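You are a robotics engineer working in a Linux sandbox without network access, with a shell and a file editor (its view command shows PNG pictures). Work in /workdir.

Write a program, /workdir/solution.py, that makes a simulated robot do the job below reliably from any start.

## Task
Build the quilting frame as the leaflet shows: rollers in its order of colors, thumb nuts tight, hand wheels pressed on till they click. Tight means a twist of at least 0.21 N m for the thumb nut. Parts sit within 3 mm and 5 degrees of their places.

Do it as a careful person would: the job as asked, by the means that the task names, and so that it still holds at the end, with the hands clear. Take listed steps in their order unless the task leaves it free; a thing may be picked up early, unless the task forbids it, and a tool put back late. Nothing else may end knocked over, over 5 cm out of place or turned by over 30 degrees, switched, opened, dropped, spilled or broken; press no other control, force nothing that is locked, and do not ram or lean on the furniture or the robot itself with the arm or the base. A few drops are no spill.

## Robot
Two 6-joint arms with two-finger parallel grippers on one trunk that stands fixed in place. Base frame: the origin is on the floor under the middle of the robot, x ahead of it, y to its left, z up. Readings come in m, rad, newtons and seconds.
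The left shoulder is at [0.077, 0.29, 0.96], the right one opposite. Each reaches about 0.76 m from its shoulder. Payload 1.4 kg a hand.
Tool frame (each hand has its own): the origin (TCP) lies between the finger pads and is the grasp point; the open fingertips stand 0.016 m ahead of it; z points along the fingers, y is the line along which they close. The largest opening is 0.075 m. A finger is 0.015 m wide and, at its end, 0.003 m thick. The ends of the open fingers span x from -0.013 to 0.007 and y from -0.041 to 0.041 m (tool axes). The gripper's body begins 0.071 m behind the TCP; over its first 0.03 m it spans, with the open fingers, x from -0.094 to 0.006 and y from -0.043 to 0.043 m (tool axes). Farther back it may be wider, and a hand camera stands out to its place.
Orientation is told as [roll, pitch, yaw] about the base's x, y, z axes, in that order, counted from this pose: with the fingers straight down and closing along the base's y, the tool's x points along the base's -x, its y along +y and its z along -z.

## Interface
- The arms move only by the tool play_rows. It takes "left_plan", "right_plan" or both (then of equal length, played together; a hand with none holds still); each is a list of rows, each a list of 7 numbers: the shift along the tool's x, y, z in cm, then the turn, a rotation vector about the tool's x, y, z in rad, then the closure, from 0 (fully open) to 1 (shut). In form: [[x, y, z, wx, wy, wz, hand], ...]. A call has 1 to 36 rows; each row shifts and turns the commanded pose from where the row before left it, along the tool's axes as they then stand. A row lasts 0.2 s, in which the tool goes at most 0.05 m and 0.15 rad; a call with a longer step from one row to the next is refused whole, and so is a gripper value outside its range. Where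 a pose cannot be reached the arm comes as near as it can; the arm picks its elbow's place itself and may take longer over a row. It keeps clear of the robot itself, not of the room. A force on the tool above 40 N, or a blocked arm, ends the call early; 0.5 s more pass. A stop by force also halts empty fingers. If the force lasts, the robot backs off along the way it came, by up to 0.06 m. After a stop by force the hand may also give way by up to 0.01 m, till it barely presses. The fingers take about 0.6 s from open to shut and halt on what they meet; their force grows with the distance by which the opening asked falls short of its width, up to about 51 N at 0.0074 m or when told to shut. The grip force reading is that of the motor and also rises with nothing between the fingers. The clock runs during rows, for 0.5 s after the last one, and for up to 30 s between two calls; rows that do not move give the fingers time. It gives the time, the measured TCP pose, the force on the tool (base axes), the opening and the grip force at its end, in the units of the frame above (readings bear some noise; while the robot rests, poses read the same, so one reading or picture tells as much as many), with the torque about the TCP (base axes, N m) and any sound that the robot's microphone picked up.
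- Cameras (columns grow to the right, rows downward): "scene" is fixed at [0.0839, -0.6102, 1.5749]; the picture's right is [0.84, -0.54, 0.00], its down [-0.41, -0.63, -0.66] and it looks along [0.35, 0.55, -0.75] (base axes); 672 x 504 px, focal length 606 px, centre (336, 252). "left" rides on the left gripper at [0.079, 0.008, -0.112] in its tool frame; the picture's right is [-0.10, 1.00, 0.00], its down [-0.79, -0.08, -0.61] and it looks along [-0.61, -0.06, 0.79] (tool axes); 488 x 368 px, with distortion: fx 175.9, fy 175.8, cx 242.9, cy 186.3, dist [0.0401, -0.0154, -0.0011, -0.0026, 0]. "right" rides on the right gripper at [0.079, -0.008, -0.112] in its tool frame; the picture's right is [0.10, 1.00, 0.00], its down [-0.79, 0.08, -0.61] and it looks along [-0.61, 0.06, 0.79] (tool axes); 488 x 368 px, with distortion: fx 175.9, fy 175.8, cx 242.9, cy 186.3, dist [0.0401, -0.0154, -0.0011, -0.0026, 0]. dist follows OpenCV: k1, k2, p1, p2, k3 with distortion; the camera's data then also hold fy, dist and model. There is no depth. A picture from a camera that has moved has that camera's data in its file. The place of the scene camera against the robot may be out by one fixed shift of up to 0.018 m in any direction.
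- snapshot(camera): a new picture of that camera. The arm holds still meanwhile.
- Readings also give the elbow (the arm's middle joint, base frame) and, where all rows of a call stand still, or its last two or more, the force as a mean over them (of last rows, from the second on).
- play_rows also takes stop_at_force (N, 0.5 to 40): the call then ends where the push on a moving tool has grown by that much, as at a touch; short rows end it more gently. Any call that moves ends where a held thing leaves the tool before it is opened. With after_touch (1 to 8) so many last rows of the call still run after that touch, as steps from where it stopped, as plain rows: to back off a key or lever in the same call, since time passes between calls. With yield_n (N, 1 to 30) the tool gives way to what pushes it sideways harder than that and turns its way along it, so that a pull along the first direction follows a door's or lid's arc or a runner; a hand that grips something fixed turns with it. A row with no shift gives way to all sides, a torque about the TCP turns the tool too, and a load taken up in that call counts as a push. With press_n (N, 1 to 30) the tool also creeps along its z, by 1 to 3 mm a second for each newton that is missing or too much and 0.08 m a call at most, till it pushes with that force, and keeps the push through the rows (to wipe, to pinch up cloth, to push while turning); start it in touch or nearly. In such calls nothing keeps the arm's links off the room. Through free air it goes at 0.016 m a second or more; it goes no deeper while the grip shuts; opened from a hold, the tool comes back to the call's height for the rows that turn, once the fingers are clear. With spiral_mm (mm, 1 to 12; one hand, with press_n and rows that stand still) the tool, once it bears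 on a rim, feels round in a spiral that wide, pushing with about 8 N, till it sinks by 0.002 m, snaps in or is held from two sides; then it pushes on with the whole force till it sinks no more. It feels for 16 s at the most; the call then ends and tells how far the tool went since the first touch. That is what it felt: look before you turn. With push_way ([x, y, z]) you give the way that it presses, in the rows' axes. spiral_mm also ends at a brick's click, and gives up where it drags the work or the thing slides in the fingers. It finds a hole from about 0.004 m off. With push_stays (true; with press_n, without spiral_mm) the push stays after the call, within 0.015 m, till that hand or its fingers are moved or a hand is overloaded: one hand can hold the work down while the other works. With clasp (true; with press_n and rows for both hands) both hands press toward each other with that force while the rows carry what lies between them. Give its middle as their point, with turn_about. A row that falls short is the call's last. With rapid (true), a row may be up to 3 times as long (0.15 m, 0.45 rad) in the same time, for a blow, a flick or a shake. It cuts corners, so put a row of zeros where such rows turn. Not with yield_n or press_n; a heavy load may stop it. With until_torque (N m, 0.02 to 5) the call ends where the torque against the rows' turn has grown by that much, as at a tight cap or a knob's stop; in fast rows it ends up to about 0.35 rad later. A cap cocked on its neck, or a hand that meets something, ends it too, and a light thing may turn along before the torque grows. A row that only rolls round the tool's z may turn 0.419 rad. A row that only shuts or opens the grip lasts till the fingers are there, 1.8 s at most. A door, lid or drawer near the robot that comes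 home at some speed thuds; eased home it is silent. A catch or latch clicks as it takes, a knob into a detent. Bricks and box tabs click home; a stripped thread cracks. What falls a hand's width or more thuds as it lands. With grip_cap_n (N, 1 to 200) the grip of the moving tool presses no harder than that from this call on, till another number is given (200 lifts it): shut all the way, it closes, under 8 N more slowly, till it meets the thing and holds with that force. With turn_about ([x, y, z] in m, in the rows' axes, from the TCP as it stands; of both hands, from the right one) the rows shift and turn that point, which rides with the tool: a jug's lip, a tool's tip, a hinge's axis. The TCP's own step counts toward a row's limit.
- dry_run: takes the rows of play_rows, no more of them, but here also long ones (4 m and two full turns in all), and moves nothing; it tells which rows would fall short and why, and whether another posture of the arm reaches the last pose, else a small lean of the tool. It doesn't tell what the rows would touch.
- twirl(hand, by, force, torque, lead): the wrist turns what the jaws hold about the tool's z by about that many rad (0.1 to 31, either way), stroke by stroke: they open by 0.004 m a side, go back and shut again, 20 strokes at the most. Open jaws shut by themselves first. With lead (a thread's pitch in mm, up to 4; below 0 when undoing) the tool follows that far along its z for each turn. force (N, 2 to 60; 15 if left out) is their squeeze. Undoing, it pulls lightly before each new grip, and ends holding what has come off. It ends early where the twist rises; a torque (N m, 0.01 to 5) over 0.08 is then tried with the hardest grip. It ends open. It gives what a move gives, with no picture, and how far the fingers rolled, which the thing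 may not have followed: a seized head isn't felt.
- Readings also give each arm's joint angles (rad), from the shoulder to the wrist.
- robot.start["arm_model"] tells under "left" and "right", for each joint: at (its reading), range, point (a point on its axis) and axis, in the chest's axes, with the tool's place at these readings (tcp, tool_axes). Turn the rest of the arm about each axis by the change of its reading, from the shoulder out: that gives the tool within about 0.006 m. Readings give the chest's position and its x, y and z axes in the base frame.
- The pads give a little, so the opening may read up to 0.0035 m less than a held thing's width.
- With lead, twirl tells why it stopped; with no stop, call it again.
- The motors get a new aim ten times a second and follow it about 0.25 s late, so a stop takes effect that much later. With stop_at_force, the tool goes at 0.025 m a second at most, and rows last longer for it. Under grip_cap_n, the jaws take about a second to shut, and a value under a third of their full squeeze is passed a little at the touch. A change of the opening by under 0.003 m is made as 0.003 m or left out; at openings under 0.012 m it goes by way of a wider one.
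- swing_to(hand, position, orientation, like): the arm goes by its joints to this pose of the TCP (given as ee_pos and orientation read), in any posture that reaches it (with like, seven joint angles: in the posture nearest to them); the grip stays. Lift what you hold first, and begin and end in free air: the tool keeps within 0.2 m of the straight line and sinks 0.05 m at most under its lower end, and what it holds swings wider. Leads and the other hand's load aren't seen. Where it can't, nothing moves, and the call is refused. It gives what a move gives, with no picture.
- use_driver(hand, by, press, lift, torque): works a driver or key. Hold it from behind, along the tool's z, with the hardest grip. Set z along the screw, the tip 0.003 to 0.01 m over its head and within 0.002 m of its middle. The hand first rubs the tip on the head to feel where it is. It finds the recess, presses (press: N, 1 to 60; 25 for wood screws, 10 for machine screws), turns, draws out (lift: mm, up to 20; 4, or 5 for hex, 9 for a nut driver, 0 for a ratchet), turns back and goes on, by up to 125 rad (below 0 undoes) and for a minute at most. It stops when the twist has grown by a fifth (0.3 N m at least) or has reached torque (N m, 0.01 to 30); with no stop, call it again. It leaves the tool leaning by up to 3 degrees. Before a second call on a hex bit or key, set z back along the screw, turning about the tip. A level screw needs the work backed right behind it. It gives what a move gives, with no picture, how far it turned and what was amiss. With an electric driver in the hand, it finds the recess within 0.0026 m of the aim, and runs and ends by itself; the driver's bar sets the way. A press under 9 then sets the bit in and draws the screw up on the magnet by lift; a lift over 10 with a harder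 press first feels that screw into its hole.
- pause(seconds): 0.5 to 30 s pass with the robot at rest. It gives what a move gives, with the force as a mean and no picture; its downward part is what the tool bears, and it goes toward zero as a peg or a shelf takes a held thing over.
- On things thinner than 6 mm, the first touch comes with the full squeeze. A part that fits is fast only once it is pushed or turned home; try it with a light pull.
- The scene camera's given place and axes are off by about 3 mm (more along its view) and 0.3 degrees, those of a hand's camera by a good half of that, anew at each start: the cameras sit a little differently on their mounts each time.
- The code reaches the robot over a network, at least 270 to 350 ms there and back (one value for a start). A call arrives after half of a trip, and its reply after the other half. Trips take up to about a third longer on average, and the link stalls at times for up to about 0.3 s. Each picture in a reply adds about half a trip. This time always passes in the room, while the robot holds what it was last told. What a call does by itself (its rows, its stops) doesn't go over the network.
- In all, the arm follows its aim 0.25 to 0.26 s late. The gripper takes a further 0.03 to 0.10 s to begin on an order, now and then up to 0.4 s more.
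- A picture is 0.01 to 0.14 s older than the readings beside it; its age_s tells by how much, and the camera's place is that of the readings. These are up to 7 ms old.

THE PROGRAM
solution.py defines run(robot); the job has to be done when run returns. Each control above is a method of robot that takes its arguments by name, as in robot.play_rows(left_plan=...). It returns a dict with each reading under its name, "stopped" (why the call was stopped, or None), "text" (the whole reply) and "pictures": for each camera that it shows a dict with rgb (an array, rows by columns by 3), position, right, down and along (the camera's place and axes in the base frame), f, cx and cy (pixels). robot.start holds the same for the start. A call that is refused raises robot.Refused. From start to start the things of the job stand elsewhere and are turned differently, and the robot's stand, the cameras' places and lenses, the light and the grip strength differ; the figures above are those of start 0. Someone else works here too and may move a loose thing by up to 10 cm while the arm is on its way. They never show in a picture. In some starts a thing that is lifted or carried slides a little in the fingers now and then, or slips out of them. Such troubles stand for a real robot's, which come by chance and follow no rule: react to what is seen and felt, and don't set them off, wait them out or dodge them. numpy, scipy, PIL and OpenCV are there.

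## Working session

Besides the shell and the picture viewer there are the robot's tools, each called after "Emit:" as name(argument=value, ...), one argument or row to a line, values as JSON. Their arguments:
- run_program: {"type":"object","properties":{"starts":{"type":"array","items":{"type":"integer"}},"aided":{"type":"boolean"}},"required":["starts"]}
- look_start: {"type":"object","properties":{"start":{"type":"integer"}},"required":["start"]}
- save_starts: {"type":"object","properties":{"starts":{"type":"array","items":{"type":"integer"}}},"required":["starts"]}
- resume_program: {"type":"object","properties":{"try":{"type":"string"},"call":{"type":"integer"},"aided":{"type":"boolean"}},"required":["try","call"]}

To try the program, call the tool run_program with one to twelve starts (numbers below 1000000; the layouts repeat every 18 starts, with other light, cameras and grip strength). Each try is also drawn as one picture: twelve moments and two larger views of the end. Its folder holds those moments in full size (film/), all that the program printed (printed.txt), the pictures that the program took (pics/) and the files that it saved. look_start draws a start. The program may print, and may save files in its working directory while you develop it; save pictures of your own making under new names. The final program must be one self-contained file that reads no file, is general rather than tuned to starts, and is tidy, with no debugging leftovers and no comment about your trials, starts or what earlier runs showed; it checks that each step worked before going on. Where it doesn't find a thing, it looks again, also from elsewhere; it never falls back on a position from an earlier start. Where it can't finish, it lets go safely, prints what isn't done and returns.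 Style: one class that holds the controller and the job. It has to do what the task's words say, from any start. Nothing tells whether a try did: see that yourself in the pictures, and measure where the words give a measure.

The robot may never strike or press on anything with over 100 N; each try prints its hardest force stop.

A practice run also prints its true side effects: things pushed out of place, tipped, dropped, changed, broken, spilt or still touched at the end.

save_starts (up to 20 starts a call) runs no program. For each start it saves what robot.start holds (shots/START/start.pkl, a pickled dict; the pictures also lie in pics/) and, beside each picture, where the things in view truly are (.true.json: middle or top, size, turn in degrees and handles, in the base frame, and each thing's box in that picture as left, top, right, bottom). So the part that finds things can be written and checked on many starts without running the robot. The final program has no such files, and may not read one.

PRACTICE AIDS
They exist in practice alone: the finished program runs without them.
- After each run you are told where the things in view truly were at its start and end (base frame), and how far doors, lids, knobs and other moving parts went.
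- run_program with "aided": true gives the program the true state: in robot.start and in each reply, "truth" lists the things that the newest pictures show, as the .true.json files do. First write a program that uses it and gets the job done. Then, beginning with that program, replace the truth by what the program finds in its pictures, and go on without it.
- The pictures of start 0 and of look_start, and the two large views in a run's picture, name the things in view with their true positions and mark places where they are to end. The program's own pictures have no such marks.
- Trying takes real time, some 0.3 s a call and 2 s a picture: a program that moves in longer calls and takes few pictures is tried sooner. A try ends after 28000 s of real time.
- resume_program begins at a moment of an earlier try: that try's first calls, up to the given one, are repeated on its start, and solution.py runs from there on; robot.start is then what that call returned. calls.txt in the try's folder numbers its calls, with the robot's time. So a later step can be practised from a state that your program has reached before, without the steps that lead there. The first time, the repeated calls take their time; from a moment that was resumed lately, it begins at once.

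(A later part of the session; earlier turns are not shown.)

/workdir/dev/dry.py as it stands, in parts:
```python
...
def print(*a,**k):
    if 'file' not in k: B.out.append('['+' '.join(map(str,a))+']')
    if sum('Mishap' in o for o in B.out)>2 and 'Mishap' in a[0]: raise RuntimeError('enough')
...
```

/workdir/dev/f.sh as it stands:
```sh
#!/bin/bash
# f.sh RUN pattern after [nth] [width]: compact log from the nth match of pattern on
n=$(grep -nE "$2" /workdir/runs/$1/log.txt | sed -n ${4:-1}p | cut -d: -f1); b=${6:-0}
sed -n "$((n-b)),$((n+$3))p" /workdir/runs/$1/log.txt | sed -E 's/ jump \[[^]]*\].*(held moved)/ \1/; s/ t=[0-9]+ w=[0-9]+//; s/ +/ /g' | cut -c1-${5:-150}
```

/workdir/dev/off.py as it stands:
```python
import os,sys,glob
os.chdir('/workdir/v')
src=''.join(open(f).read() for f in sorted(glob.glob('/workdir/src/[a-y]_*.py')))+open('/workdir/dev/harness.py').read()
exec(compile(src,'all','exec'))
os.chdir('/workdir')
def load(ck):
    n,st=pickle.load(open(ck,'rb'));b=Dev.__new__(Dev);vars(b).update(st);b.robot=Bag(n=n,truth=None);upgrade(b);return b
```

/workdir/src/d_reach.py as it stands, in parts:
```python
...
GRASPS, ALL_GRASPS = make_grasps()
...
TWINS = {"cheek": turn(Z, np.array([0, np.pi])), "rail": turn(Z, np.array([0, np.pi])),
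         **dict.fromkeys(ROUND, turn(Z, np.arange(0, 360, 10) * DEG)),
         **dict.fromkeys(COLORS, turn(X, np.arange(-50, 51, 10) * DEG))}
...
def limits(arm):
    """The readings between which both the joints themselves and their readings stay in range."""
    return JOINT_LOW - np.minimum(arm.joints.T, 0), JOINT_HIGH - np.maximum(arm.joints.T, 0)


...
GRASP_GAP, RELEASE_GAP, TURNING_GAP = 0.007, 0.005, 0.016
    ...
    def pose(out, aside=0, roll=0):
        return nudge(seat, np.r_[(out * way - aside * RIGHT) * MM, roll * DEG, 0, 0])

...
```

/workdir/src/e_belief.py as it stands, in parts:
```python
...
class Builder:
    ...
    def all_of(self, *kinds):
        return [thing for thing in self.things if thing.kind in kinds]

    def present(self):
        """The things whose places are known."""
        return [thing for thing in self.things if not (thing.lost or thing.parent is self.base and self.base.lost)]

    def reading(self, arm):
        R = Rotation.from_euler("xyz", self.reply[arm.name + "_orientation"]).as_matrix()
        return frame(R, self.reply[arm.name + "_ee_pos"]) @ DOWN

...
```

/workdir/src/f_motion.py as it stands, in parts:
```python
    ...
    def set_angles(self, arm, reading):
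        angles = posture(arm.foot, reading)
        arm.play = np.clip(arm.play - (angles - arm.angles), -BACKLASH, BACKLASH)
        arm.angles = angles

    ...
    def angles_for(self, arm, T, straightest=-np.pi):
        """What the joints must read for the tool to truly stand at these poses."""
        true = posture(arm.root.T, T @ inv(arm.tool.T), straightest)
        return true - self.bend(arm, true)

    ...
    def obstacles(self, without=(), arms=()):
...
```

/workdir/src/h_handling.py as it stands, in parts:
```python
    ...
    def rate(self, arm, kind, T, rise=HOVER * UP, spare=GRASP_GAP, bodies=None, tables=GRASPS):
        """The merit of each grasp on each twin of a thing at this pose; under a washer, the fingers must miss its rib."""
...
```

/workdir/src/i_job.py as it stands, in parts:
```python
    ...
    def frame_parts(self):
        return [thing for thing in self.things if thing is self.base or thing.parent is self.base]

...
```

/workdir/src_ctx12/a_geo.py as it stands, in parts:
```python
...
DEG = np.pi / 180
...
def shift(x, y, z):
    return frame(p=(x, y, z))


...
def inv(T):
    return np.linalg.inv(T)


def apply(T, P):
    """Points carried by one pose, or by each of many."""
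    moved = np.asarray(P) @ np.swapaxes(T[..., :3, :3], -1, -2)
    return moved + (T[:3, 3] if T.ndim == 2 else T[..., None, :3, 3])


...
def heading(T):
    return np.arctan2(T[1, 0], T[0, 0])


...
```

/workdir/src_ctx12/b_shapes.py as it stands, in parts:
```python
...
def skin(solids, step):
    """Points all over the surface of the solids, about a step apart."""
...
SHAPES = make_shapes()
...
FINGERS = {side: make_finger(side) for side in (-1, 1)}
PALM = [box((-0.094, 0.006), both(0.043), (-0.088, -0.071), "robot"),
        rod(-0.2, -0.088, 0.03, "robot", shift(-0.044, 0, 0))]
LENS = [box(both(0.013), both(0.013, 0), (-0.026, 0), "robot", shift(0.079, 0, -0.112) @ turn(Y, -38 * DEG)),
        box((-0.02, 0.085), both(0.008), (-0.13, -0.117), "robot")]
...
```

View /workdir/v/a.png

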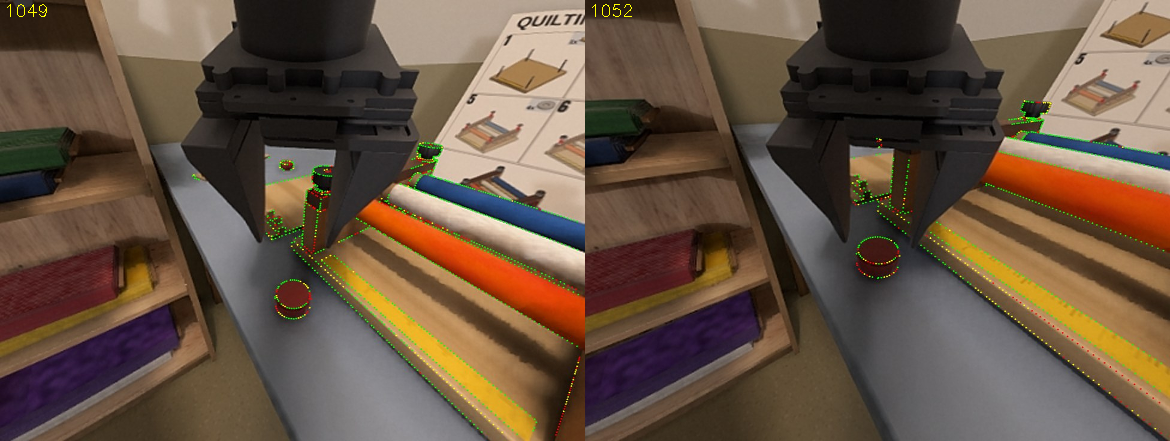

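```bash
cd /workdir; cat > dev/q40.py <<'EOF'
exec(open('/workdir/dev/off.py').read())
for run,ck,calls in (('030_start84','ck_lost1017',(1051,1053,1054,1062)),('030_start88','ck_k16',(1171,1172,1179,1180))):
    b=load(f'runs/{run}/{ck}.pkl'); rec={n:r for n,_,_,r in pickle.load(open(f'runs/{run}/rec.pkl','rb'))}
    arm=b.arms['right']
    for n in calls:
        b.reply=rec[n]; b.set_angles(arm,b.reading(arm)); T=b.pose(arm.tool); arm.opening=rec[n]['right_opening']
        print(run,n,'tcp',T[:3,3],'open',arm.opening)
        for t in b.frame_parts():
            P=apply(inv(T)@b.pose(t),skin(SHAPES[t.kind],.002))
            bodies=[(np.eye(4),PALM+LENS)]+[(shift(0,s*arm.opening/2,0),FINGERS[s]) for s in FINGERS]
            d=np.min([(apply(inv(B),P)@s.planes[:,:3].T+s.planes[:,3]).max(1) for B,ss in bodies for s in ss],0)
            if d.min()<.02: print('   ',t.kind,'d %.1f'%(d.min()*1e3),P[d.argmin()]*1e3)
EOF
python3 dev/q40.py
```

```text
030_start84 1051 tcp [0.408 0.056 0.779] open 0.0451
    base d 16.1 [-16.759 -34.071  29.379]
    rail d 18.0 [-66.469 -16.82  -27.15 ]
    nut d 13.4 [-77.583 -20.124 -42.325]
030_start84 1053 tcp [0.406 0.056 0.771] open 0.0451
    base d 14.5 [-92.328 -22.779 -45.478]
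    rail d 14.6 [-69.603 -18.148 -34.139]
    nut d 9.9 [-80.665 -21.461 -49.35 ]
030_start84 1054 tcp [0.407 0.055 0.768] open 0.0449
    base d 12.4 [-91.957 -21.651 -47.608]
    rail d 13.6 [-71.083 -17.327 -36.665]
    nut d 7.7 [-83.737 -16.352 -52.331]
    washer d 19.5 [-78.855 -22.604 -35.395]
030_start84 1062 tcp [0.406 0.056 0.769] open 0.0449
    base d 12.7 [-91.793 -22.58  -47.334]
    rail d 13.7 [-70.903 -18.357 -36.381]
    nut d 7.9 [-83.145 -28.229 -52.094]
    washer d 19.6 [-78.677 -23.64  -35.144]
030_start88 1171 tcp [0.392 0.119 0.768] open 0.0452
    base d 15.8 [-88.151 -23.643 -44.24 ]
    rail d 12.8 [-66.614 -12.872 -34.036]
    nut d 6.8 [-76.893 -24.559 -50.219]
    washer d 17.0 [-72.166 -24.829 -33.102]
030_start88 1172 tcp [0.394 0.118 0.765] open 0.0452
    base d 14.0 [-88.512 -23.569 -46.007]
    cheek d 18.2 [-61.986 -11.962 -23.148]
    rail d 11.1 [-66.75  -12.738 -36.357]
    nut d 5.6 [-77.363 -24.645 -52.161]
    washer d 15.6 [-72.344 -24.649 -35.125]
030_start88 1179 tcp [0.391 0.12  0.769] open 0.0452
    base d 17.1 [-88.657 -25.428 -42.907]
    rail d 14.1 [-67.155 -14.503 -32.792]
    nut d 8.2 [-77.408 -26.302 -48.91 ]
    washer d 18.3 [-72.639 -26.488 -31.804]
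030_start88 1180 tcp [0.392 0.119 0.765] open 0.0452
    base d 14.1 [-89.782 -25.212 -45.867]
    cheek d 19.3 [-63.443 -13.354 -22.92 ]
    rail d 12.1 [-68.177 -14.139 -36.14 ]
    nut d 6.5 [-78.61  -26.119 -52.008]
    washer d 16.5 [-73.618 -26.126 -34.964]
```

```bash
cd /workdir; for r in 84 85 86 88 89 90 93 94 95 96 101; do echo "== $r"; grep -E "TAKE washer|PRINT.*washer|SEATED washer" runs/030_start$r/log.txt | sed -E 's/ t=[0-9]+ w=[0-9]+//; s/ +/ /g; s/PRINT Mishap: the //; s/PRINT The washer catches on its way in./catch/; s/SEATED.*/OK/; s/TAKE washer//; s/merit //; s/w 22 //' | tr '\n' '|' | sed 's/|\[[0-9]*\] OK|/ OK\n/g' | cut -c1-420; echo; done
```

```text
== 84
[316]  [0.441 0.408 0.755] left 0.88 [-5.5 0. 10.526] tilt 30 OK
[346]  [0.49 0.432 0.755] left 0.69 [-8.426 0. 8.071] tilt 50 OK
[375]  [0.539 0.455 0.755] left 1.00 [-3.762 0. 11.337] tilt 20 OK
[404]  [0.588 0.478 0.755] left 0.94 [-4.649 0. 10.969] tilt 25 OK

== 85
[318]  [0.498 0.452 0.755] left 1.00 [-8.596 0. 17.647] tilt 50 OK
[345]  [0.55 0.439 0.755] left 1.00 [-8.596 0. 17.647] tilt 50|catch|catch OK
[399]  [0.603 0.425 0.755] left 1.00 [-4.649 0. 10.969] tilt 25 OK
[425]  [0.445 0.466 0.755] left 0.93 [-3.67 0. 19.356] tilt 30 OK

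== 86
[353]  [0.487 0.453 0.755] left 1.00 [-6.114 0. 18.756] tilt 40 OK
[383]  [0.54 0.441 0.755] left 1.00 [-9.792 0. 16.911] tilt 55|catch|catch|catch|catch|washer does not go in.|[459]  [0.544 0.443 0.755] left 1.00 [-9.792 0. 16.911] tilt 54|catch OK
[501]  [0.592 0.429 0.755] left 1.00 [-3.762 0. 11.337] tilt 20 OK
[527]  [0.645 0.416 0.755] left 0.90 [-5.5 0. 10.526] tilt 30 OK

== 88
[369]  [0.489 0.44 0.755] left 1.00 [-6.114 0. 18.756] tilt 40|catch|catch|catch OK
[431]  [0.595 0.417 0.755] left 1.00 [-9.792 0. 16.911] tilt 55 OK
[458]  [0.542 0.429 0.755] left 1.00 [-2.847 0. 11.625] tilt 15 OK
[487]  [0.436 0.451 0.755] left 0.92 [-3.67 0. 19.356] tilt 30 OK

== 89
[315]  [0.471 0.44 0.755] left 0.99 [-6.114 0. 18.756] tilt 40 OK
[342]  [0.579 0.437 0.755] left 1.00 [-9.792 0. 16.911] tilt 55|catch OK
[381]  [0.525 0.439 0.755] left 1.00 [-3.762 0. 11.337] tilt 20 OK
[410]  [0.417 0.441 0.755] left 0.54 [-3.67 0. 19.356] tilt 30 OK

== 90
[315]  [0.491 0.437 0.755] left 1.00 [-3.67 0. 19.356] tilt 30 OK
[345]  [0.545 0.432 0.755] left 1.00 [-9.792 0. 16.911] tilt 55 OK
[371]  [0.598 0.426 0.755] left 0.99 [-4.649 0. 10.969] tilt 25|catch|catch|catch|catch|washer does not go in.|[442]  [0.491 0.436 0.757] left 1.00 [-0.959 0. 11.958] tilt 3 OK
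[468]  [0.652 0.42 0.755] left 0.79 [-6.309 0. 10.011] tilt 35|washer is no longer in its place.|[516]  [0.655 0.432 0.756] left 0.78 [-6.114 0. 18.756] tilt 41|washer is no longer in its place.|PRINT Mishap: no washer is to be found.|[630]  [0.655 0.432 0.755] left 0.56 [-6.114 0. 18.756] tilt 44|washer lies where no hand can take it.|washer lies where no hand can take it.|washer lies where no hand can take it.|PRIN

== 93
[320]  [0.558 0.455 0.755] left 0.90 [-5.5 0. 10.526] tilt 30 OK
[347]  [0.611 0.466 0.755] left 0.72 [-7.778 0. 8.778] tilt 45 OK
[373]  [0.504 0.444 0.755] left 1.00 [-2.847 0. 11.625] tilt 15 OK
[400]  [0.451 0.434 0.755] left 0.76 [-6.309 0. 10.011] tilt 35 OK

== 94
[341]  [0.539 0.449 0.755] left 1.00 [-8.596 0. 17.647] tilt 50|fingers shut to 0.0000 m on the washer.|[353]  [0.54 0.449 0.755] left 1.00 [-8.596 0. 17.647] tilt 50|washer is no longer in its place.|[390]  [0.487 0.464 0.755] left 0.98 [-9.792 0. 16.911] tilt 55 OK
[417]  [0.592 0.435 0.755] left 0.68 [-9.011 0. 7.309] tilt 55|catch OK
[457]  [0.644 0.42 0.755] left 0.82 [-6.309 0. 10.011] tilt 35 OK
PRINT Mishap: no washer is to be found.|[494]  [0.564 0.458 0.752] left 0.99 [-3.67 0. 19.356] tilt 28|fingers shut to 0.0000 m on the washer.|[505]  [0.567 0.456 0.752] left 0.98 [-3.67 0. 19.356] tilt 28|fingers shut to 0.0000 m on the washer.|[516]  [0.568 0.455 0.752] left 0.98 [-3.67 0. 19.356] tilt 28|fingers shut to 0.0000 m on the washer.|[527]  [0.569 0.455 0.752] left 0.98 [-3.67 0. 19.356] tilt 28|fingers 

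== 95
[350]  [0.625 0.422 0.755] left 0.90 [-5.5 0. 10.526] tilt 30 OK
[380]  [0.518 0.409 0.755] left 1.00 [-8.596 0. 17.647] tilt 50 OK
[409]  [0.572 0.416 0.755] left 1.00 [-3.762 0. 11.337] tilt 20 OK
[438]  [0.679 0.429 0.755] left 0.75 [-7.071 0. 9.426] tilt 40 OK

== 96
[335]  [0.443 0.388 0.755] left 0.82 [-6.309 0. 10.011] tilt 35 OK
[362]  [0.495 0.4 0.755] left 1.00 [-9.792 0. 16.911] tilt 55|catch|catch|catch|catch|washer does not go in.|[440]  [0.447 0.389 0.756] left 1.00 [-9.792 0. 16.911] tilt 58|catch OK
[480]  [0.601 0.423 0.755] left 1.00 [-4.649 0. 10.969] tilt 25 OK
[509]  [0.548 0.412 0.755] left 0.85 [-4.649 0. 10.969] tilt 25 OK

== 101
[279]  [ 0.692 -0.049 0.755] right 1.00 [-9.792 0. 16.911] tilt 55 OK
[305]  [ 0.652 -0.013 0.755] right 1.00 [-8.596 0. 17.647] tilt 50 OK
[334]  [ 0.732 -0.085 0.755] right 0.81 [-9.792 0. 16.911] tilt 55 OK
[361]  [0.611 0.023 0.755] right 0.70 [-9.792 0. 16.911] tilt 55|washer is no longer in its place.|[378]  [0.612 0.02 0.757] right 0.94 [-8.596 0. 17.647] tilt 44|fingers shut to 0.0000 m on the washer.|[389]  [0.612 0.02 0.757] right 0.94 [-8.596 0. 17.647] tilt 44|washer is no longer in its place.|[404]  [0.618 0.035 0.748] right 0.78 [-9.792 0. 16.911] tilt 49|fingers shut to 0.0000 m on the washer.|[416]  [0.619 
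```

```bash
cd /workdir; grep -E "PRINT|TAKE|FIND|DRAG|SLIDE|SETDOWN" runs/030_start87/log.txt | sed -E 's/ t=[0-9]+ w=[0-9]+//; s/ +/ /g' | cut -c1-140 | head -24; echo; grep -E "PRINT|TAKE nut|FIND|DRAG|SLIDE|SETDOWN|CLOSELY" runs/030_start96/log.txt | sed -E 's/ t=[0-9]+ w=[0-9]+//; s/ +/ /g' | cut -c1-140 | tail -32
```

```text
[16] TAKE cheek [ 0.55 -0.18 0.74] right merit 0.78 [-3.064 0. 38.571] w 20 tilt 50
[52] TAKE cheek [ 0.53 -0.257 0.74 ] right merit 0.79 [-1.69 0. 39.625] w 20 tilt 25
[86] SLIDE (array([ 0.516, -0.023]), -18) [0.16]
[108] TAKE orange [0.572 0.172 0.76 ] left merit 0.36 [16.58 0. 9.397] w 25 tilt 22
[139] TAKE white [0.571 0.276 0.76 ] left merit 0.50 [-2.588 0. 9.659] w 25 tilt 18
[171] DRAG blue [0.572 0.223 0.76 ]
[171] DRAGGED False [0.572 0.223 0.76 ]
PRINT Mishap: the blue lies where no hand can take it.
[171] DRAG blue [0.572 0.223 0.76 ]
[171] DRAGGED False [0.572 0.223 0.76 ]
PRINT Mishap: the blue lies where no hand can take it.
[171] DRAG blue [0.572 0.223 0.76 ]
[171] DRAGGED False [0.572 0.223 0.76 ]
PRINT Mishap: the blue lies where no hand can take it.
[171] DRAG blue [0.572 0.223 0.76 ]
[171] DRAGGED False [0.572 0.223 0.76 ]
PRINT Mishap: the blue lies where no hand can take it.
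[171] DRAG blue [0.572 0.223 0.76 ]
[171] DRAGGED False [0.572 0.223 0.76 ]
PRINT Mishap: the blue lies where no hand can take it.
[171] DRAG blue [0.572 0.223 0.76 ]
[171] DRAGGED False [0.572 0.223 0.76 ]
PRINT Mishap: the blue lies where no hand can take it.
[171] DRAG blue [0.572 0.223 0.76 ]

[557] DRAGGED False [ 0.715 -0.356 0.746]
[557] SLIDE (array([ 0.489, -0.024]), 9) [1.08]
[579] TAKE nut [ 0.472 -0.423 0.74 ] right merit 0.54 [-7.66 0. 19.147] w 27 tilt 50
[749] TAKE nut [ 0.533 -0.447 0.74 ] right merit 1.00 [-3.42 0. 20.929] w 27 tilt 20
[853] DRAG nut [ 0.715 -0.356 0.746]
[853] DRAGGED False [ 0.715 -0.356 0.746]
[853] SLIDE (array([ 0.49 , -0.017]), 8) [0.12]
[853] TAKE nut [ 0.414 -0.375 0.74 ] right merit 1.00 [-6.428 0. 20.256] w 27 tilt 40
[1068] DRAG nut [ 0.715 -0.356 0.746]
PRINT Mishap: the nut is no longer in its place.
[1082] CLOSELY nut [ 0.715 -0.356 0.746] [-0. 0.749 0.663] 0.73 first 0.63 shown 48
[1082] FIND nut (array([ 0.715, -0.356, 0.746]), array([-0. , 0.749, 0.663])) ['0.66/0.99', '0.57/0.83', '0.51/0.74', '0.50/0.73']
[1082] DRAG nut [ 0.715 -0.356 0.746]
[1082] DRAGGED False [ 0.715 -0.356 0.746]
PRINT Mishap: the nut lies where no hand can take it.
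[1082] DRAG nut [ 0.715 -0.356 0.746]
[1082] DRAGGED False [ 0.715 -0.356 0.746]
PRINT Mishap: the nut lies where no hand can take it.
[1082] DRAG nut [ 0.715 -0.356 0.746]
[1082] DRAGGED False [ 0.715 -0.356 0.746]
PRINT Mishap: the nut lies where no hand can take it.
[1082] DRAG nut [ 0.715 -0.356 0.746]
[1082] DRAGGED False [ 0.715 -0.356 0.746]
PRINT Mishap: the nut lies where no hand can take it.
[1082] DRAG nut [ 0.715 -0.356 0.746]
[1082] DRAGGED False [ 0.715 -0.356 0.746]
PRINT Mishap: the nut lies where no hand can take it.
[1082] DRAG nut [ 0.715 -0.356 0.746]
[1082] DRAGGED False [ 0.715 -0.356 0.746]
PRINT Mishap: the nut lies where no hand can take it.
PRINT Giving up: the nut lies where no hand can take it.
PRINT Not done: nut, wheel, wheel, wheel.
```

```bash
cd /workdir; cat dev/dry.py; cat dev/dall.sh
```

```text
exec(open('/workdir/dev/off.py').read())
# the whole job on an ideal robot without pictures: checks the planning only
class Ideal:
    Refused=RuntimeError
    def __init__(s,b): s.b=b; s.n=0; s.rec=[]; s.truth=None; s.t=0; s.cmd={n:a.command.copy() for n,a in b.arms.items()}; s.open={n:a.opening for n,a in b.arms.items()}; s.worst=[]
    def play_rows(s,**kw):
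        b=s.b; s.n+=1; r={'stopped':None}; rows=0
        for n,a in b.arms.items():
            for i,row in enumerate(kw.get(n+'_plan',[])):
                rows=max(rows,i+1)
                T=s.cmd[n]@frame(Rotation.from_rotvec(row[3:6]).as_matrix(),np.array(row[:3])/100); q=posture(a.foot,T)
                if (q>JOINT_HIGH+.02).any() or (q<JOINT_LOW-.02).any(): r[n+' hand out of reach']='x'; b.out.append('OOR%s'%q.round(2)); break
                s.cmd[n]=T; w=STROKE*(1-row[6])
                s.open[n]=w if row[6]<1 or not (a.way_out is not None and b.gripping(a) or a.held) else a.grasp.width-.001
            T=s.cmd[n]@inv(DOWN); r[n+'_ee_pos']=T[:3,3]; r[n+'_orientation']=Rotation.from_matrix(T[:3,:3]).as_euler('xyz'); r[n+'_opening']=s.open[n]
            r[n+'_ft_force']=r[n+'_wrist_torque']=np.zeros(3); r[n+'_gripper_force']=0
        s.t+=.2*rows+.9; r['t']=s.t
        if b.pressing: r['heard']='snap'
        return r
class Dry(Dev):
    pressing=False; backing=None
    def gripping(s,a): return a is not s.backing
    def say(s,*a): pass
    def checkpoint(s,n): pass
    def compare(s,t): pass
    def snap(s,arm=None): s.robot.t+=.6; return Bag(arm=arm)
    def study(s,view,least=0):
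        for t in s.things: t.match,t.shown=1,50
        return view
    def look_at_held(s,arm,slide=1,far=False): return s.study(s.snap(arm))
    def back_frame(s,arm,x):
        s.backing=arm; p=super().back_frame(arm,x); s.out.append('back-' if p is None else 'back+'); return p
    def press_wheel(s,*a):
        s.pressing=True
        try: super().press_wheel(*a)
        finally: s.pressing=False; s.backing=None
    def painted(s,*a): return 1
    def look_closely(s,t): return []
    def strain(s,*a): return np.zeros(6)
    def stroke(s,nut,plan,drag):
        s.swing(nut,plan,plan.begin,plan.end); s.k=getattr(s,'k',0)+1; nut.left=0
        if s.k%2==0: s.out.append('%s%.0f/%.0f'%(plan.arm.name[0],(plan.begin-plan.end)/DEG,np.arccos(-plan.grasp.pose[2,2])/DEG))
        s.swing(nut,plan,plan.end,plan.begin); return 0,True
    def take(s,thing,plan):
        s.out.append('%s:%s%.2f/%.0f%s'%(thing.kind[:2],plan.arm.name[0],plan.merit,np.arccos(-(s.pose(thing)@plan.start@plan.grasp.pose)[2,2])/DEG,'' if plan.grasp.width<.032 else 'w%.0f'%(plan.grasp.width*1e3))); Builder.take(s,thing,plan)
    def drag(s,t):
        h=s.handiness(t,s.pose(t)); p=s.plan_drag(t); s.out.append('DRAG(%s %s h%.2f m%.2f %s)'%(t.kind,s.pose(t)[:2,3],h,p.merit,p.merit>-1 and (p.arm.name,p.move,round(np.arccos(-(s.pose(t)@p.tool)[2,2])/DEG)))); s.backing=getattr(p,'arm',None); r=Builder.drag(s,t); s.backing=None; return r
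    def set_down(s,arm,T,R): s.out.append('S(%.2f,%.2f)'%tuple(T[:2,3])); Builder.set_down(s,arm,T,R)
    def slide_frame(s,T):
        Builder.slide_frame(s,T); P=inv(s.table.T)@s.pose(s.base); s.out.append('\n   SL(%.2f,%.2f,%.0f m%.2f)%s'%(*P[:2,3],heading(P)/DEG,s.options[0][0],'' if norm(gap(T,s.pose(s.base))[:3])<.016 else 'NOT'))
def print(*a,**k):
    if 'file' not in k: B.out.append('['+' '.join(map(str,a))+']')
    if sum('Mishap' in o for o in B.out)>2 and 'Mishap' in a[0]: raise RuntimeError('enough')
def dry(ck):
    global B
    B=b=load(ck); b.__class__=Dry; b.out=[]; b.halt=''; b.robot=Ideal(b)
    for n,a in b.arms.items(): a.command=b.robot.cmd[n]=links(a.foot,a.angles)[-1]
    return b
if __name__=='__main__':
    for ck in sys.argv[1:]:
        t0=time.time(); b=dry(ck); b.build(); _print(ck,'calls',b.robot.n,'t %.0f cpu %.0f\n  '%(b.robot.t,time.time()-t0),*b.out,flush=True)
#!/bin/bash
# dall.sh ck... : dry runs on two cores
export OMP_NUM_THREADS=1 OPENBLAS_NUM_THREADS=1; cd /workdir
printf '%s\n' "$@" | xargs -P2 -I{} sh -c 'python3 dev/dry.py runs/{}/ck_survey.pkl > v/dry_{}.txt 2>&1'
for r in "$@"; do cut -c1-420 v/dry_$r.txt; done
```

```bash
cd /workdir; grep -E "PRINT|FIND|DRAG|CLOSELY|truth nut" runs/030_start96/log.txt | sed -E 's/ t=[0-9]+ w=[0-9]+//; s/ +/ /g' | cut -c1-140 | sed -n '/DRAG/,$p' | head -10; for r in $(cat dev/layouts.txt); do echo -n "$r: "; cat v/dry_$r.txt | tr '\n' ' ' | sed -E 's/.*cpu [0-9]+ +//; s/ +/ /g; s/SL\(([0-9.]+),([-0-9.]+),/SL(/g; s/ (ch|ra):[^ ]+//g; s/ back\+//g; s/\[The quilt.*//; s/ [lr][0-9]+\/[0-9]+//g; s/0\././g' | cut -c1-420; echo; done
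```

```text
[535] DRAG nut [ 0.747 -0.346 0.74 ]
[535] truth nut belief-true [327.1 12.7 0.1] yaw -0.7 [0.42, -0.359, 0.748] 23.0 0 [0.74, 0.757]
PRINT Mishap: the nut is no longer in its place.
[557] CLOSELY nut [ 0.715 -0.356 0.746] [-0. 0.749 0.663] 0.75 first 0.61 shown 50
[557] FIND nut (array([ 0.715, -0.356, 0.746]), array([-0. , 0.749, 0.663])) ['0.68/1.00', '0.63/0.93', '0.52/0.77', '0.50/0.75']
[557] truth nut belief-true [295.3 3.1 6. ] yaw 154.8 [0.42, -0.359, 0.748] 23.0 0 [0.74, 0.757]
[557] DRAG nut [ 0.715 -0.356 0.746]
[557] truth nut belief-true [295.3 3.1 6. ] yaw 154.8 [0.42, -0.359, 0.748] 23.0 0 [0.74, 0.757]
[557] DRAGGED False [ 0.715 -0.356 0.746]
[557] truth nut belief-true [295.3 3.1 6. ] yaw 154.8 [0.42, -0.359, 0.748] 23.0 0 [0.74, 0.757]
028_start54: ch:r.78/50 SL(-18 m.35) or:l.53/18 wh:l.68/15 bl:l.65/22 SL(0 m.58) wa:l.90/30 wa:l1.00/50 wa:l1.00/15 wa:l.77/35 SL(0 m1.17) nu:r1.00/50 nu:r1.00/40 SL(-24 m1.35) nu:r1.00/20 nu:r1.00/0 SL(5 m.38) wh:l.83/30 S(.41,-.18) wh:r.80/25 wh:l.83/30 S(.41,-.18) wh:r.81/25 wh:l.85/45 S(.41,-.18) wh:r.80/25 

028_start55: ch:r.78/55 SL(-18 m.55) or:l.68/14 wh:l.81/10 bl:l.88/14 SL(-9 m.54) wa:l1.00/50 wa:l1.00/55 wa:l1.00/20 wa:l.86/30 SL(9 m1.14) nu:r1.00/50 nu:r1.00/15 SL(-0 m1.03) nu:r1.00/25 nu:r.52/55 SL(-3 m.39) wh:l.94/25 S(.40,.18) wh:r.75/30 wh:l.86/40 S(.40,.18) wh:r.75/30 wh:l.94/20 S(.40,.18) wh:r.73/30 

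028_start56: ch:r.78/55 SL(-18 m.55) or:l.79/11 wh:l.80/15 bl:l.83/22 SL(-9 m.60) wa:l.82/35 wa:l1.00/50 wa:l1.00/25 wa:l.99/20 SL(9 m1.15) nu:r1.00/50 nu:r1.00/15 SL(-18 m1.30) nu:r1.00/20 nu:r1.00/45 SL(-2 m.39) wh:l.96/30 S(.41,.13) wh:r.88/20 wh:l.97/25 S(.41,.13) wh:r.88/20 wh:l.85/50 S(.41,.13) wh:r.87/20 

028_start57: ch:r.78/55 SL(-24 m.67) or:l.92/20 wh:l.90/20 bl:l.88/20 SL(-9 m.59) wa:l.83/35 wa:l.69/50 wa:l1.00/0 wa:l.95/20 SL(26 m1.23) nu:r1.00/45 nu:r1.00/5 SL(-24 m1.69) nu:r1.00/50 nu:r1.00/45 SL(1 m.40) wh:r.54/45 wh:l.85/35 S(.45,-.19) wh:r.87/20 wh:l.85/35 S(.45,-.19) wh:r.81/25 

028_start58: ch:r.36/55 SL(-18 m.33) or:l.82/18 wh:l.90/15 bl:l.37/18 SL(-9 m.57) wa:l1.00/40 wa:l.93/55 wa:l1.00/25 wa:l.83/35 DRAG(nut [ .777 -.419] h-.55 m.97 ('right', array([-.061, .035, . ]), 70)) SL(0 m1.10) nu:r1.00/50 nu:r1.00/20 SL(0 m1.24) nu:r1.00/20 nu:r1.00/50 SL(-7 m.40) wh:l.79/30 S(.41,-.19) wh:r.89/15 wh:l.79/30 S(.41,-.19) wh:r.89/15 wh:l.84/50 S(.45,-.25) wh:r.80/25 

028_start59: ch:r.78/50 SL(-18 m.72) or:l.92/10 wh:l.91/5 bl:l.88/11 SL(-9 m.57) wa:l.81/35 wa:l.99/55 wa:l1.00/5 wa:l.99/25 SL(9 m1.08) nu:r1.00/45 nu:r1.00/20 SL(-18 m1.49) nu:r1.00/15 nu:r1.00/50 SL(1 m.39) wh:l.95/30 S(.41,-.00) wh:r.86/20 wh:l.95/25 S(.41,-.00) wh:r.86/20 wh:l.85/45 S(.41,.06) wh:r.80/25 

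028_start60: ch:r.78/55 SL(-18 m.46) or:l.53/20 wh:l.68/20 bl:l.70/20 SL(-9 m.60) wa:l.82/35 wa:l.68/55 wa:l1.00/0 wa:l.99/20 DRAG(nut [ .746 -.343] h-.54 m1.00 ('right', array([-.07, . , . ]), 60)) SL(9 m1.08) nu:r.65/50 nu:r1.00/45 SL(-18 m1.13) nu:r1.00/20 nu:r1.00/0 DRAG(wheel [.755 .201] h-.32 m.84 ('left', array([-.035, .061, . ]), 55)) SL(-3 m.39) wh:l.95/30 S(.40,.17) wh:r.69/35 wh:l.97/30 S(.40,.17) wh:r.69/35 wh:l.86/50

027_start43: ch:r.78/50 SL(-18 m.50) or:l.66/14 wh:l.80/14 bl:l.88/14 SL(-18 m.63) wa:l.72/45 wa:l.68/55 wa:l1.00/5 wa:l1.00/20 SL(18 m1.02) nu:r.99/40 nu:r1.00/5 SL(-18 m1.48) nu:r1.00/25 nu:r1.00/40 SL(2 m.38) wh:l.93/25 S(.40,-.06) wh:r.82/25 wh:l.85/25 S(.40,-.06) wh:r.81/25 wh:l.93/25 S(.40,-.06) wh:r.81/25 

028_start62: ch:r.78/55 SL(-18 m.72) or:l.92/14 wh:l.91/10 bl:l.88/10 SL(-9 m.61) wa:l.82/35 wa:l.69/50 wa:l1.00/15 wa:l.99/20 SL(9 m1.08) nu:r1.00/50 nu:r1.00/30 SL(-24 m1.60) nu:r1.00/50 nu:r1.00/15 SL(-2 m.39) wh:l.75/35 S(.40,-.19) wh:r.87/20 wh:l.75/35 S(.40,-.19) wh:r.86/20 wh:l.76/50 S(.44,-.25) wh:r.80/25 

027_start45: ch:r.78/50 SL(-24 m.69) or:l.92/25 wh:l.91/20 bl:l.88/20 SL(-9 m.56) wa:l1.00/40 wa:l.68/55 wa:l1.00/5 wa:l.99/20 SL(0 m1.10) nu:r1.00/50 nu:r1.00/20 SL(-24 m1.63) nu:r1.00/15 nu:r1.00/0 SL(-1 m.39) wh:l.93/25 S(.41,.18) wh:r.75/30 wh:l.86/30 S(.41,.18) wh:r.75/30 wh:l.94/20 S(.41,.18) wh:r.75/30 

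028_start64: ch:r.78/50 SL(-18 m.70) or:l.89/14 wh:l.91/5 bl:l.88/11 SL(-9 m.61) wa:l.90/30 wa:l.69/50 wa:l1.00/5 wa:l.99/15 SL(9 m1.21) nu:r1.00/45 nu:r1.00/50 SL(-18 m1.62) nu:r1.00/15 nu:r1.00/0 SL(-2 m.39) wh:l.77/35 S(.40,-.19) wh:r.87/20 wh:l.77/35 S(.40,-.19) wh:r.87/20 wh:l.80/50 S(.45,-.25) wh:r.80/25 

x83: ch:r.78/0 SL(-3 m.97) or:r.98/0 wh:r.97/14 bl:r.98/10 SL(-3 m.42) wa:r1.00/55 wa:r1.00/50 wa:r.89/55 wa:r.57/40 SL(-3 m1.99) nu:r1.00/10 nu:r1.00/0 SL(-3 m2.00) nu:r1.00/0 nu:r1.00/20 DRAG(wheel [ .754 -.231] h-.17 m.91 ('right', array([-.061, .035, . ]), 50)) SL(18 m.35) wh:r.69/35 wh:r.64/40 wh:r.59/45 

028_start66: ch:r.78/55 SL(-18 m.71) or:l.92/10 wh:l.91/10 bl:l.88/10 SL(-9 m.60) wa:l.91/30 wa:l1.00/50 wa:l1.00/0 wa:l.99/20 SL(18 m1.19) nu:r1.00/50 nu:r1.00/15 SL(-24 m1.46) nu:r1.00/15 nu:r1.00/0 SL(1 m.39) wh:l.96/30 S(.41,.05) wh:r.83/20 wh:l.94/20 S(.41,.05) wh:r.81/20 wh:l.86/30 S(.41,.05) wh:r.80/25 

024_start13: ch:r.78/55 SL(-18 m.73) or:l.90/14 wh:l.90/10 bl:l.88/14 SL(-9 m.59) wa:l1.00/50 wa:l1.00/50 wa:l1.00/25 wa:l.93/30 SL(26 m1.16) nu:r1.00/45 nu:r1.00/10 SL(-24 m1.39) nu:r1.00/35 nu:r1.00/45 SL(-4 m.39) wh:l.83/35 S(.41,-.19) wh:r.89/15 wh:l.83/35 S(.41,-.19) wh:r.88/15 wh:l.83/35 S(.41,-.19) wh:r.80/25 

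024_start14: ch:r.77/15 S(.41,-.07) SL(-24 m.69) or:l.93/14 wh:l.91/10 bl:l.89/10 SL(-9 m.59) wa:l1.00/55 wa:l1.00/50 wa:l1.00/20 wa:l.91/30 SL(9 m1.22) nu:r1.00/50 nu:r1.00/20 SL(-18 m1.21) nu:r1.00/30 nu:r1.00/15 SL(1 m.39) wh:l.93/30 S(.41,.05) wh:r.86/20 wh:l.97/30 S(.41,.05) wh:r.86/20 wh:l.96/25 S(.41,.05) wh:r.86/20 

027_start51: ch:r.78/50 SL(-18 m.24) or:l.50/22 wh:l.70/18 bl:l.39/18 SL(-9 m.56) wa:l.79/35 wa:l.69/55 wa:l.99/20 wa:l.70/45 SL(0 m.97) nu:r1.00/45 nu:r1.00/20 SL(-18 m1.59) nu:r1.00/30 nu:r1.00/40 SL(4 m.39) wh:l.95/30 S(.41,-.01) wh:r.86/20 wh:l.96/25 S(.41,-.01) wh:r.84/20 wh:l.86/35 S(.41,-.01) wh:r.81/25 

027_start52: ch:r.78/50 SL(-18 m.58) or:l.78/22 wh:l.90/20 bl:l.85/18 SL(-9 m.58) wa:l1.00/40 wa:l1.00/55 wa:l1.00/25 wa:l.92/30 SL(0 m1.10) nu:r1.00/45 nu:r1.00/20 SL(-18 m1.49) nu:r1.00/15 nu:r1.00/50 SL(-1 m.39) wh:l.83/35 S(.41,-.18) wh:r.86/20 wh:l.83/35 S(.41,-.18) wh:r.83/20 wh:l.83/35 S(.41,-.18) wh:r.81/25 

027_start53: ch:r.78/55 SL(-18 m.59) or:l.79/22 wh:l.91/15 bl:l.88/18 SL(-9 m.32) wa:l1.00/40 wa:l.68/55 wa:l.99/5 wa:l.55/30 SL(0 m1.10) nu:r1.00/45 nu:r1.00/20 SL(-18 m1.56) nu:r1.00/15 nu:r.69/50 SL(-4 m.39) wh:l.94/25 S(.40,-.00) wh:r.89/15 wh:l.96/25 S(.40,.06) wh:r.87/15 wh:l.86/30 S(.40,.12) wh:r.81/25 
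```

```bash
cd /workdir; for f in runs/0{28,29,30}_start*/log.txt; do grep -q "DRAGGED True\|DRAG " $f && { echo "$f"; grep -E "DRAG|FIND (nut|wheel)" $f | sed -E 's/ t=[0-9]+ w=[0-9]+//; s/ +/ /g' | cut -c1-100 | uniq | head -4; }; done; dev/f.sh 030_start96 "DRAG nut" 12 1 130; python3 - <<'EOF'
import pickle
rec=pickle.load(open('/workdir/runs/030_start96/rec.pkl','rb'))
for n,name,kw,r in rec:
    if 540<=n<=547 and 'right_ee_pos' in r: print(n,r['right_ee_pos'],r['right_orientation'],r['right_ft_force'],r.get('heard'))
EOF
```

```text
runs/029_start76/log.txt
[515] DRAG nut [ 0.776 -0.422 0.74 ]
[536] FIND nut (array([ 0.747, -0.404, 0.74 ]), array([-0.013, -0.011, 1. ])) ['0.75/1.07', '0.50/0.
[536] DRAG nut [ 0.747 -0.404 0.74 ]
[556] FIND nut (array([ 0.713, -0.377, 0.747]), array([-0.042, 0.814, 0.579])) ['0.58/0.85', '0.53/0
runs/029_start78/log.txt
[402] DRAG nut [ 0.753 -0.329 0.74 ]
[422] FIND nut (array([ 0.728, -0.332, 0.741]), array([-0.001, 0.014, 1. ])) ['0.73/0.98', '0.70/0.9
[907] DRAG nut [ 0.736 -0.336 0.74 ]
[927] FIND nut (array([ 0.719, -0.335, 0.745]), array([0.113, 0.06 , 0.992])) ['0.52/0.82', '0.56/0.
runs/029_start83/log.txt
[197] DRAG washer [ 0.727 -0.089 0.755]
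runs/030_start87/log.txt
[171] DRAG blue [0.572 0.223 0.76 ]
[171] DRAGGED False [0.572 0.223 0.76 ]
[171] DRAG blue [0.572 0.223 0.76 ]
[171] DRAGGED False [0.572 0.223 0.76 ]
runs/030_start90/log.txt
[715] DRAG washer [ 0.489 -0.017 0.758]
[715] DRAGGED False [ 0.489 -0.017 0.758]
[715] DRAG washer [ 0.489 -0.017 0.758]
[715] DRAGGED False [ 0.489 -0.017 0.758]
runs/030_start96/log.txt
[535] DRAG nut [ 0.747 -0.346 0.74 ]
[557] FIND nut (array([ 0.715, -0.356, 0.746]), array([-0. , 0.749, 0.663])) ['0.68/1.00', '0.63/0.9
[557] DRAG nut [ 0.715 -0.356 0.746]
[557] DRAGGED False [ 0.715 -0.356 0.746]
[535] DRAG nut [ 0.747 -0.346 0.74 ]
[535] CHECKPOINT drag535
[535] truth nut belief-true [327.1 12.7 0.1] yaw -0.7 [0.42, -0.359, 0.748] 23.0 0 [0.74, 0.757]
[538] look 538 right jump [-0.265 -0.222 -0.117 -0.014 0.012 -0.008] nu6/16
[539] steer r err [ 0.7 -1.4 1.8 0. 0. -0.1] F [-8.5, 0.5, 3.0] z 44.5
[540] steer r err [ 1.5 -1.6 1.4 0.1 -0.1 -0.2] F [-5.1, 0.7, 2.6] z 34.1
[541] steer r err [ 0.8 -1.2 -0.2 0.1 -0.1 -0.2] F [-8.3, 0.5, 3.3] z 27.5
[546] look 546 right jump [-0.106 0.21 -0.394 0.027 -0.033 -0.037] nu0/41 nu8/12
PRINT Mishap: the nut is no longer in its place.
[548] jaws [('r', 0.01, 0.0101, 0.0)]
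[548] CHECKPOINT lost548
[554] look 550 right jump [-1.943 0.059 -1.347 -0.032 0.144 -0.064] ba5/12 ch9/18 ra3/21 nu6/51 wa9/12
[554] look 552 right jump [-0.616 0.107 -0.694 -0.148 0.046 0.043] ba4/63 bl7/21 ch7/16 ch7/56 ra5/4 ra5/42 cr6/30 wa6/17
540 [0.7676, -0.3232, 0.7492] [0.946, -0.021, -1.622] [-5.1, 0.7, 2.6] None
541 [0.7669, -0.322, 0.7426] [0.946, -0.021, -1.62] [-8.3, 0.5, 3.3] None
542 [0.7649, -0.322, 0.7388] [0.939, -0.024, -1.616] [-0.4, 0.6, 3.6] None
543 [0.6873, -0.3197, 0.7269] [0.897, -0.028, -1.611] [6.1, -0.9, -4.1] None
544 [0.6904, -0.3184, 0.7295] [0.906, -0.028, -1.609] [-4.2, -0.2, 1.3] None
545 [0.6912, -0.3181, 0.7623] [0.918, -0.029, -1.609] [4.8, -0.2, -4.4] None
547 [0.6915, -0.3173, 0.7618] [0.918, -0.03, -1.607] [-3.8, 0.1, 0.8] None
```

```bash
cd /workdir; cat > dev/q41.py <<'EOF'
exec(open('/workdir/dev/off.py').read())
b=load(sys.argv[1]); st=b.stages[1]; f=[f for f in st if not f.done][-1]; t=b.all_of(f.kind)[0]
base=b.pose(b.base); print('base',base[:2,3],heading(base)/DEG,'roller',t.T[:3,3],heading(t.T)/DEG,'goal',heading(base@f.goal)/DEG)
for x in b.present(): 
    if x.kind in('rail','cradle','wheel','nut'): print(x.kind,b.pose(x)[:2,3],round(heading(b.pose(x))/DEG),end='; ')
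print()
bodies=b.obstacles([t]); G=GRASPS[f.kind]
for arm in b.arms.values():
    tk=b.rate(arm,f.kind,b.pose(t),bodies=bodies); gv=b.rate(arm,f.kind,base@f.goal,base[:3,:3]@f.rise,RELEASE_GAP,bodies)
    m=np.minimum(tk.max(1),gv.max(1)); print(arm.name,tk.max(),gv.max())
    for i in np.argsort(-m)[:3]:
        A=b.pose(t)@TWINS[f.kind][tk[i].argmax()]@G.pose[i]; B=base@f.goal@TWINS[f.kind][gv[i].argmax()]@G.pose[i]
        print('  ',i,'take %.2f give %.2f'%(tk[i].max(),gv[i].max()),G.pose[i][:3,3],b.angles_for(arm,A),b.angles_for(arm,B),limits(arm)[0][5],limits(arm)[1][5])
EOF
python3 dev/q41.py runs/030_start87/ck_k4.pkl
```

```text
base [ 0.521 -0.023] -17.367002302839495 roller [0.572 0.223 0.76 ] 0.30496152889467526 goal 72.63299792988732
rail [ 0.563 -0.353] 0
rail [ 0.539 -0.309] 4
cradle [0.572 0.224] 0
wheel [0.548 0.34 ] 0
wheel [0.658 0.342] 0
wheel [0.429 0.332] 0
nut [ 0.709 -0.332] 0
nut [ 0.646 -0.404] 0
nut [ 0.544 -0.394] 0
nut [ 0.46  -0.425] 0

left 0.9991097055443025 0.9171386643319676
   1 take 0.28 give 0.08 [-0.041  0.     0.01 ] [-0.03   1.22  -0.782 -0.449 -0.357  0.138] [-0.64   1.051 -0.45  -1.158  0.286  1.91 ] -1.9920496925586164 2.059
   84 take 0.00 give 0.37 [0.037 0.    0.009] [ 0.111  1.443 -1.    -0.763 -0.865  0.316] [-0.568  1.183 -0.822 -0.691  0.46   1.899] -1.9920496925586164 2.059
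   87 take 1.00 give -0.04 [0.034 0.    0.008] [-0.151  1.017 -0.329 -1.201  0.079  0.197] [-0.66   1.181 -0.71  -0.817  0.797  2.038] -1.9920496925586164 2.059
right 0.062084756804396665 0.9844741472688192
   29 take 0.06 give 0.98 [-0.027  0.     0.007] [ 0.857  1.432 -1.011 -1.36  -0.295 -0.94 ] [ 0.307  0.87  -0.223 -1.234  0.627  0.789] -2.0538342460497168 2.059
   89 take -0.56 give 0.98 [0.033 0.    0.007] [ 0.736  1.663 -1.288 -1.541 -0.063 -1.08 ] [ 0.4    1.016 -0.493 -1.165  0.579  0.692] -2.0538342460497168 2.059
   80 take -0.57 give -0.57 [0.04 0.   0.01] [ 0.73   1.496 -1.336 -0.223  0.018 -0.721] [ 0.568  1.405 -1.336 -0.13   0.013  0.704] -2.0538342460497168 2.059
```

```bash
cd /workdir; cat dev/q18.py | head -30; python3 dev/q18.py washer 030 2>&1 | grep -A14 "start90" | head -24; grep -n "look" runs/030_start90/log.txt | awk -F'[][ ]' '$2>=380 && $2<=400' | sed -E 's/ t=[0-9]+ w=[0-9]+//; s/ +/ /g' | cut -c1-220 | head -10
```

```text
import pickle,re,sys,numpy as np,glob
np.set_printoptions(precision=1,suppress=True,legacy='1.25',linewidth=200)
kind,name,tip=sys.argv[1],{'washer':'washer','nut':'thumb nut'}[sys.argv[1]],.845
rows=[]
for run in sorted(glob.glob('runs/'+sys.argv[2]+'*')):
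    L=open(f'{run}/log.txt').read().split('\n'); rec={r[0]:r[3] for r in pickle.load(open(f'{run}/rec.pkl','rb'))}
    for i,l in enumerate(L):
        if 'PUT '+kind in l:
            j=next((j for j in range(i+1,len(L)) if 'SEATED' in L[j] or 'PUT' in L[j] or 'Mishap' in L[j]),None)
            if j is None or 'SEATED' not in L[j]: continue
            seg=L[i:j]; N=lambda s:int(re.match(r'\[(\d+)',s).group(1)); take=[s for s in seg if 'TAKE' in s][-1]
            k=max(k for k,s in enumerate(seg) if 'HELD' in s and not any('catches' in x for x in seg[:k]))
            st=[s for s in seg[k:] if 'steer' in s]; E=[np.array(s.split('[')[2].split(']')[0].split(),float) for s in st]
            def pos(n):
                c=[t for t in rec[n].get('truth') or [] if t['name']==name and t['centre'][2]>.82]
                return c
            held=lambda n:max(pos(n),key=lambda t:t['centre'][2]) if pos(n) else None
            tr=[held(N(s)) for s in st[:8]]
            if any(t is None for t in tr[:6]): print(run[-2:],'no truth'); continue
            fin=min(pos(N(L[j])),key=lambda t:np.linalg.norm(np.subtract(t['centre'],tr[3]['centre'])[:2]),default=None)
            if fin is None: print(run[-2:],'no final'); continue
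            d=[1e3*np.subtract(t['centre'],fin['centre'])[:2] for t in tr]
            air=[k for k in range(len(tr)) if tr[k]['foot_top_z'][0]>.8452][:5]
            bias=np.mean([E[k][:2]-d[k] for k in air],0); caught=any('catches' in s for s in seg)
            stud=l.split('[')[-1].split()[:2]; print(run[-2:],stud,take.split(']')[2].split()[0],take.split()[-1],'bel-true',bias,'last air',d[air[-1]],'z',tr[air[-1]]['foot_top_z'][0],'errs',*[E[k][:3] for k in range(2,min(6,len(E)))],'C' if caught else '')
            if abs(bias).max()<5: rows.append(bias)
print(np.mean(rows,0),np.std(rows,0))
441:[381] look 381 left jump [-0.747 -0.294 -0.846 0.056 0.086 0.005] cr8/161 st9/112 wh8/27 wh6/41 wa7/19 wa9/18 held moved [ 0.023 -0.008 -0.049 0.005 -0.13 -0.002]
443:[383] look 383 left jump [ 0.584 0.132 1.225 -0.211 -0.091 0.082] ba9/201 or7/95 bl8/17 ch4/77 ch8/44 ra4/63 ra8/58 cr8/214 wh7/43 st9/23 wh9/26 wh9/36 nu7/15 nu9/7 nu9/8 nu7/13 wa8/17 held moved [ 0.392 -0.02 0.135 
444:[383] look 383 left jump [ 1.536 -0.397 1.695 -0.263 -0.124 -0.033] ba8/199 or7/94 bl8/16 ch4/75 ch8/44 ra4/61 ra7/60 cr8/216 wh7/42 st8/26 wh9/25 wh9/34 nu7/15 nu7/7 nu8/9 nu6/14 wa8/16 held moved [ 0.182 -0.041 -0.
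445:[383] look 383 left jump [ 1.536 -0.397 1.695 -0.263 -0.124 -0.033] ba8/199 or7/94 bl8/16 ch4/75 ch8/44 ra4/61 ra7/60 cr8/216 wh7/42 st8/26 wh9/25 wh9/34 nu7/15 nu7/7 nu8/9 nu6/14 wa8/16 held moved [ 0.182 -0.042 -0.
447:[383] look 383 left jump [ 0.067 -0.026 0.082 -0.001 0.016 0.006] ba9/202 or7/95 bl7/20 ch4/78 ch8/45 ra4/63 ra8/59 cr8/217 wh7/44 st9/23 wh9/25 wh9/34 nu8/15 nu9/7 nu9/8 nu7/13 wa8/17 held moved [ 0.035 -0.014 -0.04
450:[386] look 386 left jump [-0.009 -0.12 0.432 -0.037 -0.073 -0.017] ba8/207 or8/92 bl7/18 ch3/78 ch8/45 ra3/58 ra8/60 cr8/210 wh7/43 st9/27 wh9/25 wh9/35 nu8/17 nu9/4 nu8/9 nu7/11 wa8/16 held moved [-0.005 -0.004 -0.0
457:[393] look 393 left jump [-0.169 -0.043 1.324 -0.087 -0.21 0.03 ] ba8/205 or8/81 bl7/13 ch4/77 ch6/60 ra4/54 ra7/71 cr9/210 wh8/47 st9/23 wh9/26 wh9/35 nu8/15 nu8/8 nu7/9 wa8/14 held moved [ 0.037 -0.004 0.026 -0.029
459:[395] look 395 left jump [-0.327 -0.05 -1.499 0.128 0.231 -0.087] ba8/208 or7/98 bl7/22 ch4/75 ch6/66 ra3/62 ra7/80 cr8/209 wh7/46 st9/30 wh9/26 wh9/34 nu7/17 nu8/6 nu8/8 nu8/12 wa6/5 wa9/16 held moved [-0.034 -0.004
460:[395] look 395 left jump [-0.436 -0.035 -1.817 0.154 0.266 -0.1 ] ba8/209 or7/98 bl7/22 ch4/76 ch5/65 ra3/63 ra7/80 cr8/210 wh7/47 st9/29 wh9/26 wh9/34 nu7/17 nu8/6 nu8/8 nu7/12 wa6/4 wa10/18 held moved [-0.054 -0.00
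461:[395] look 395 left jump [-0.436 -0.035 -1.817 0.154 0.266 -0.1 ] ba8/209 or7/98 bl7/22 ch4/76 ch5/65 ra3/63 ra7/80 cr8/210 wh7/47 st9/29 wh9/26 wh9/34 nu7/17 nu8/6 nu8/8 nu7/12 wa6/4 wa10/17 held moved [-0.058 -0.00
```

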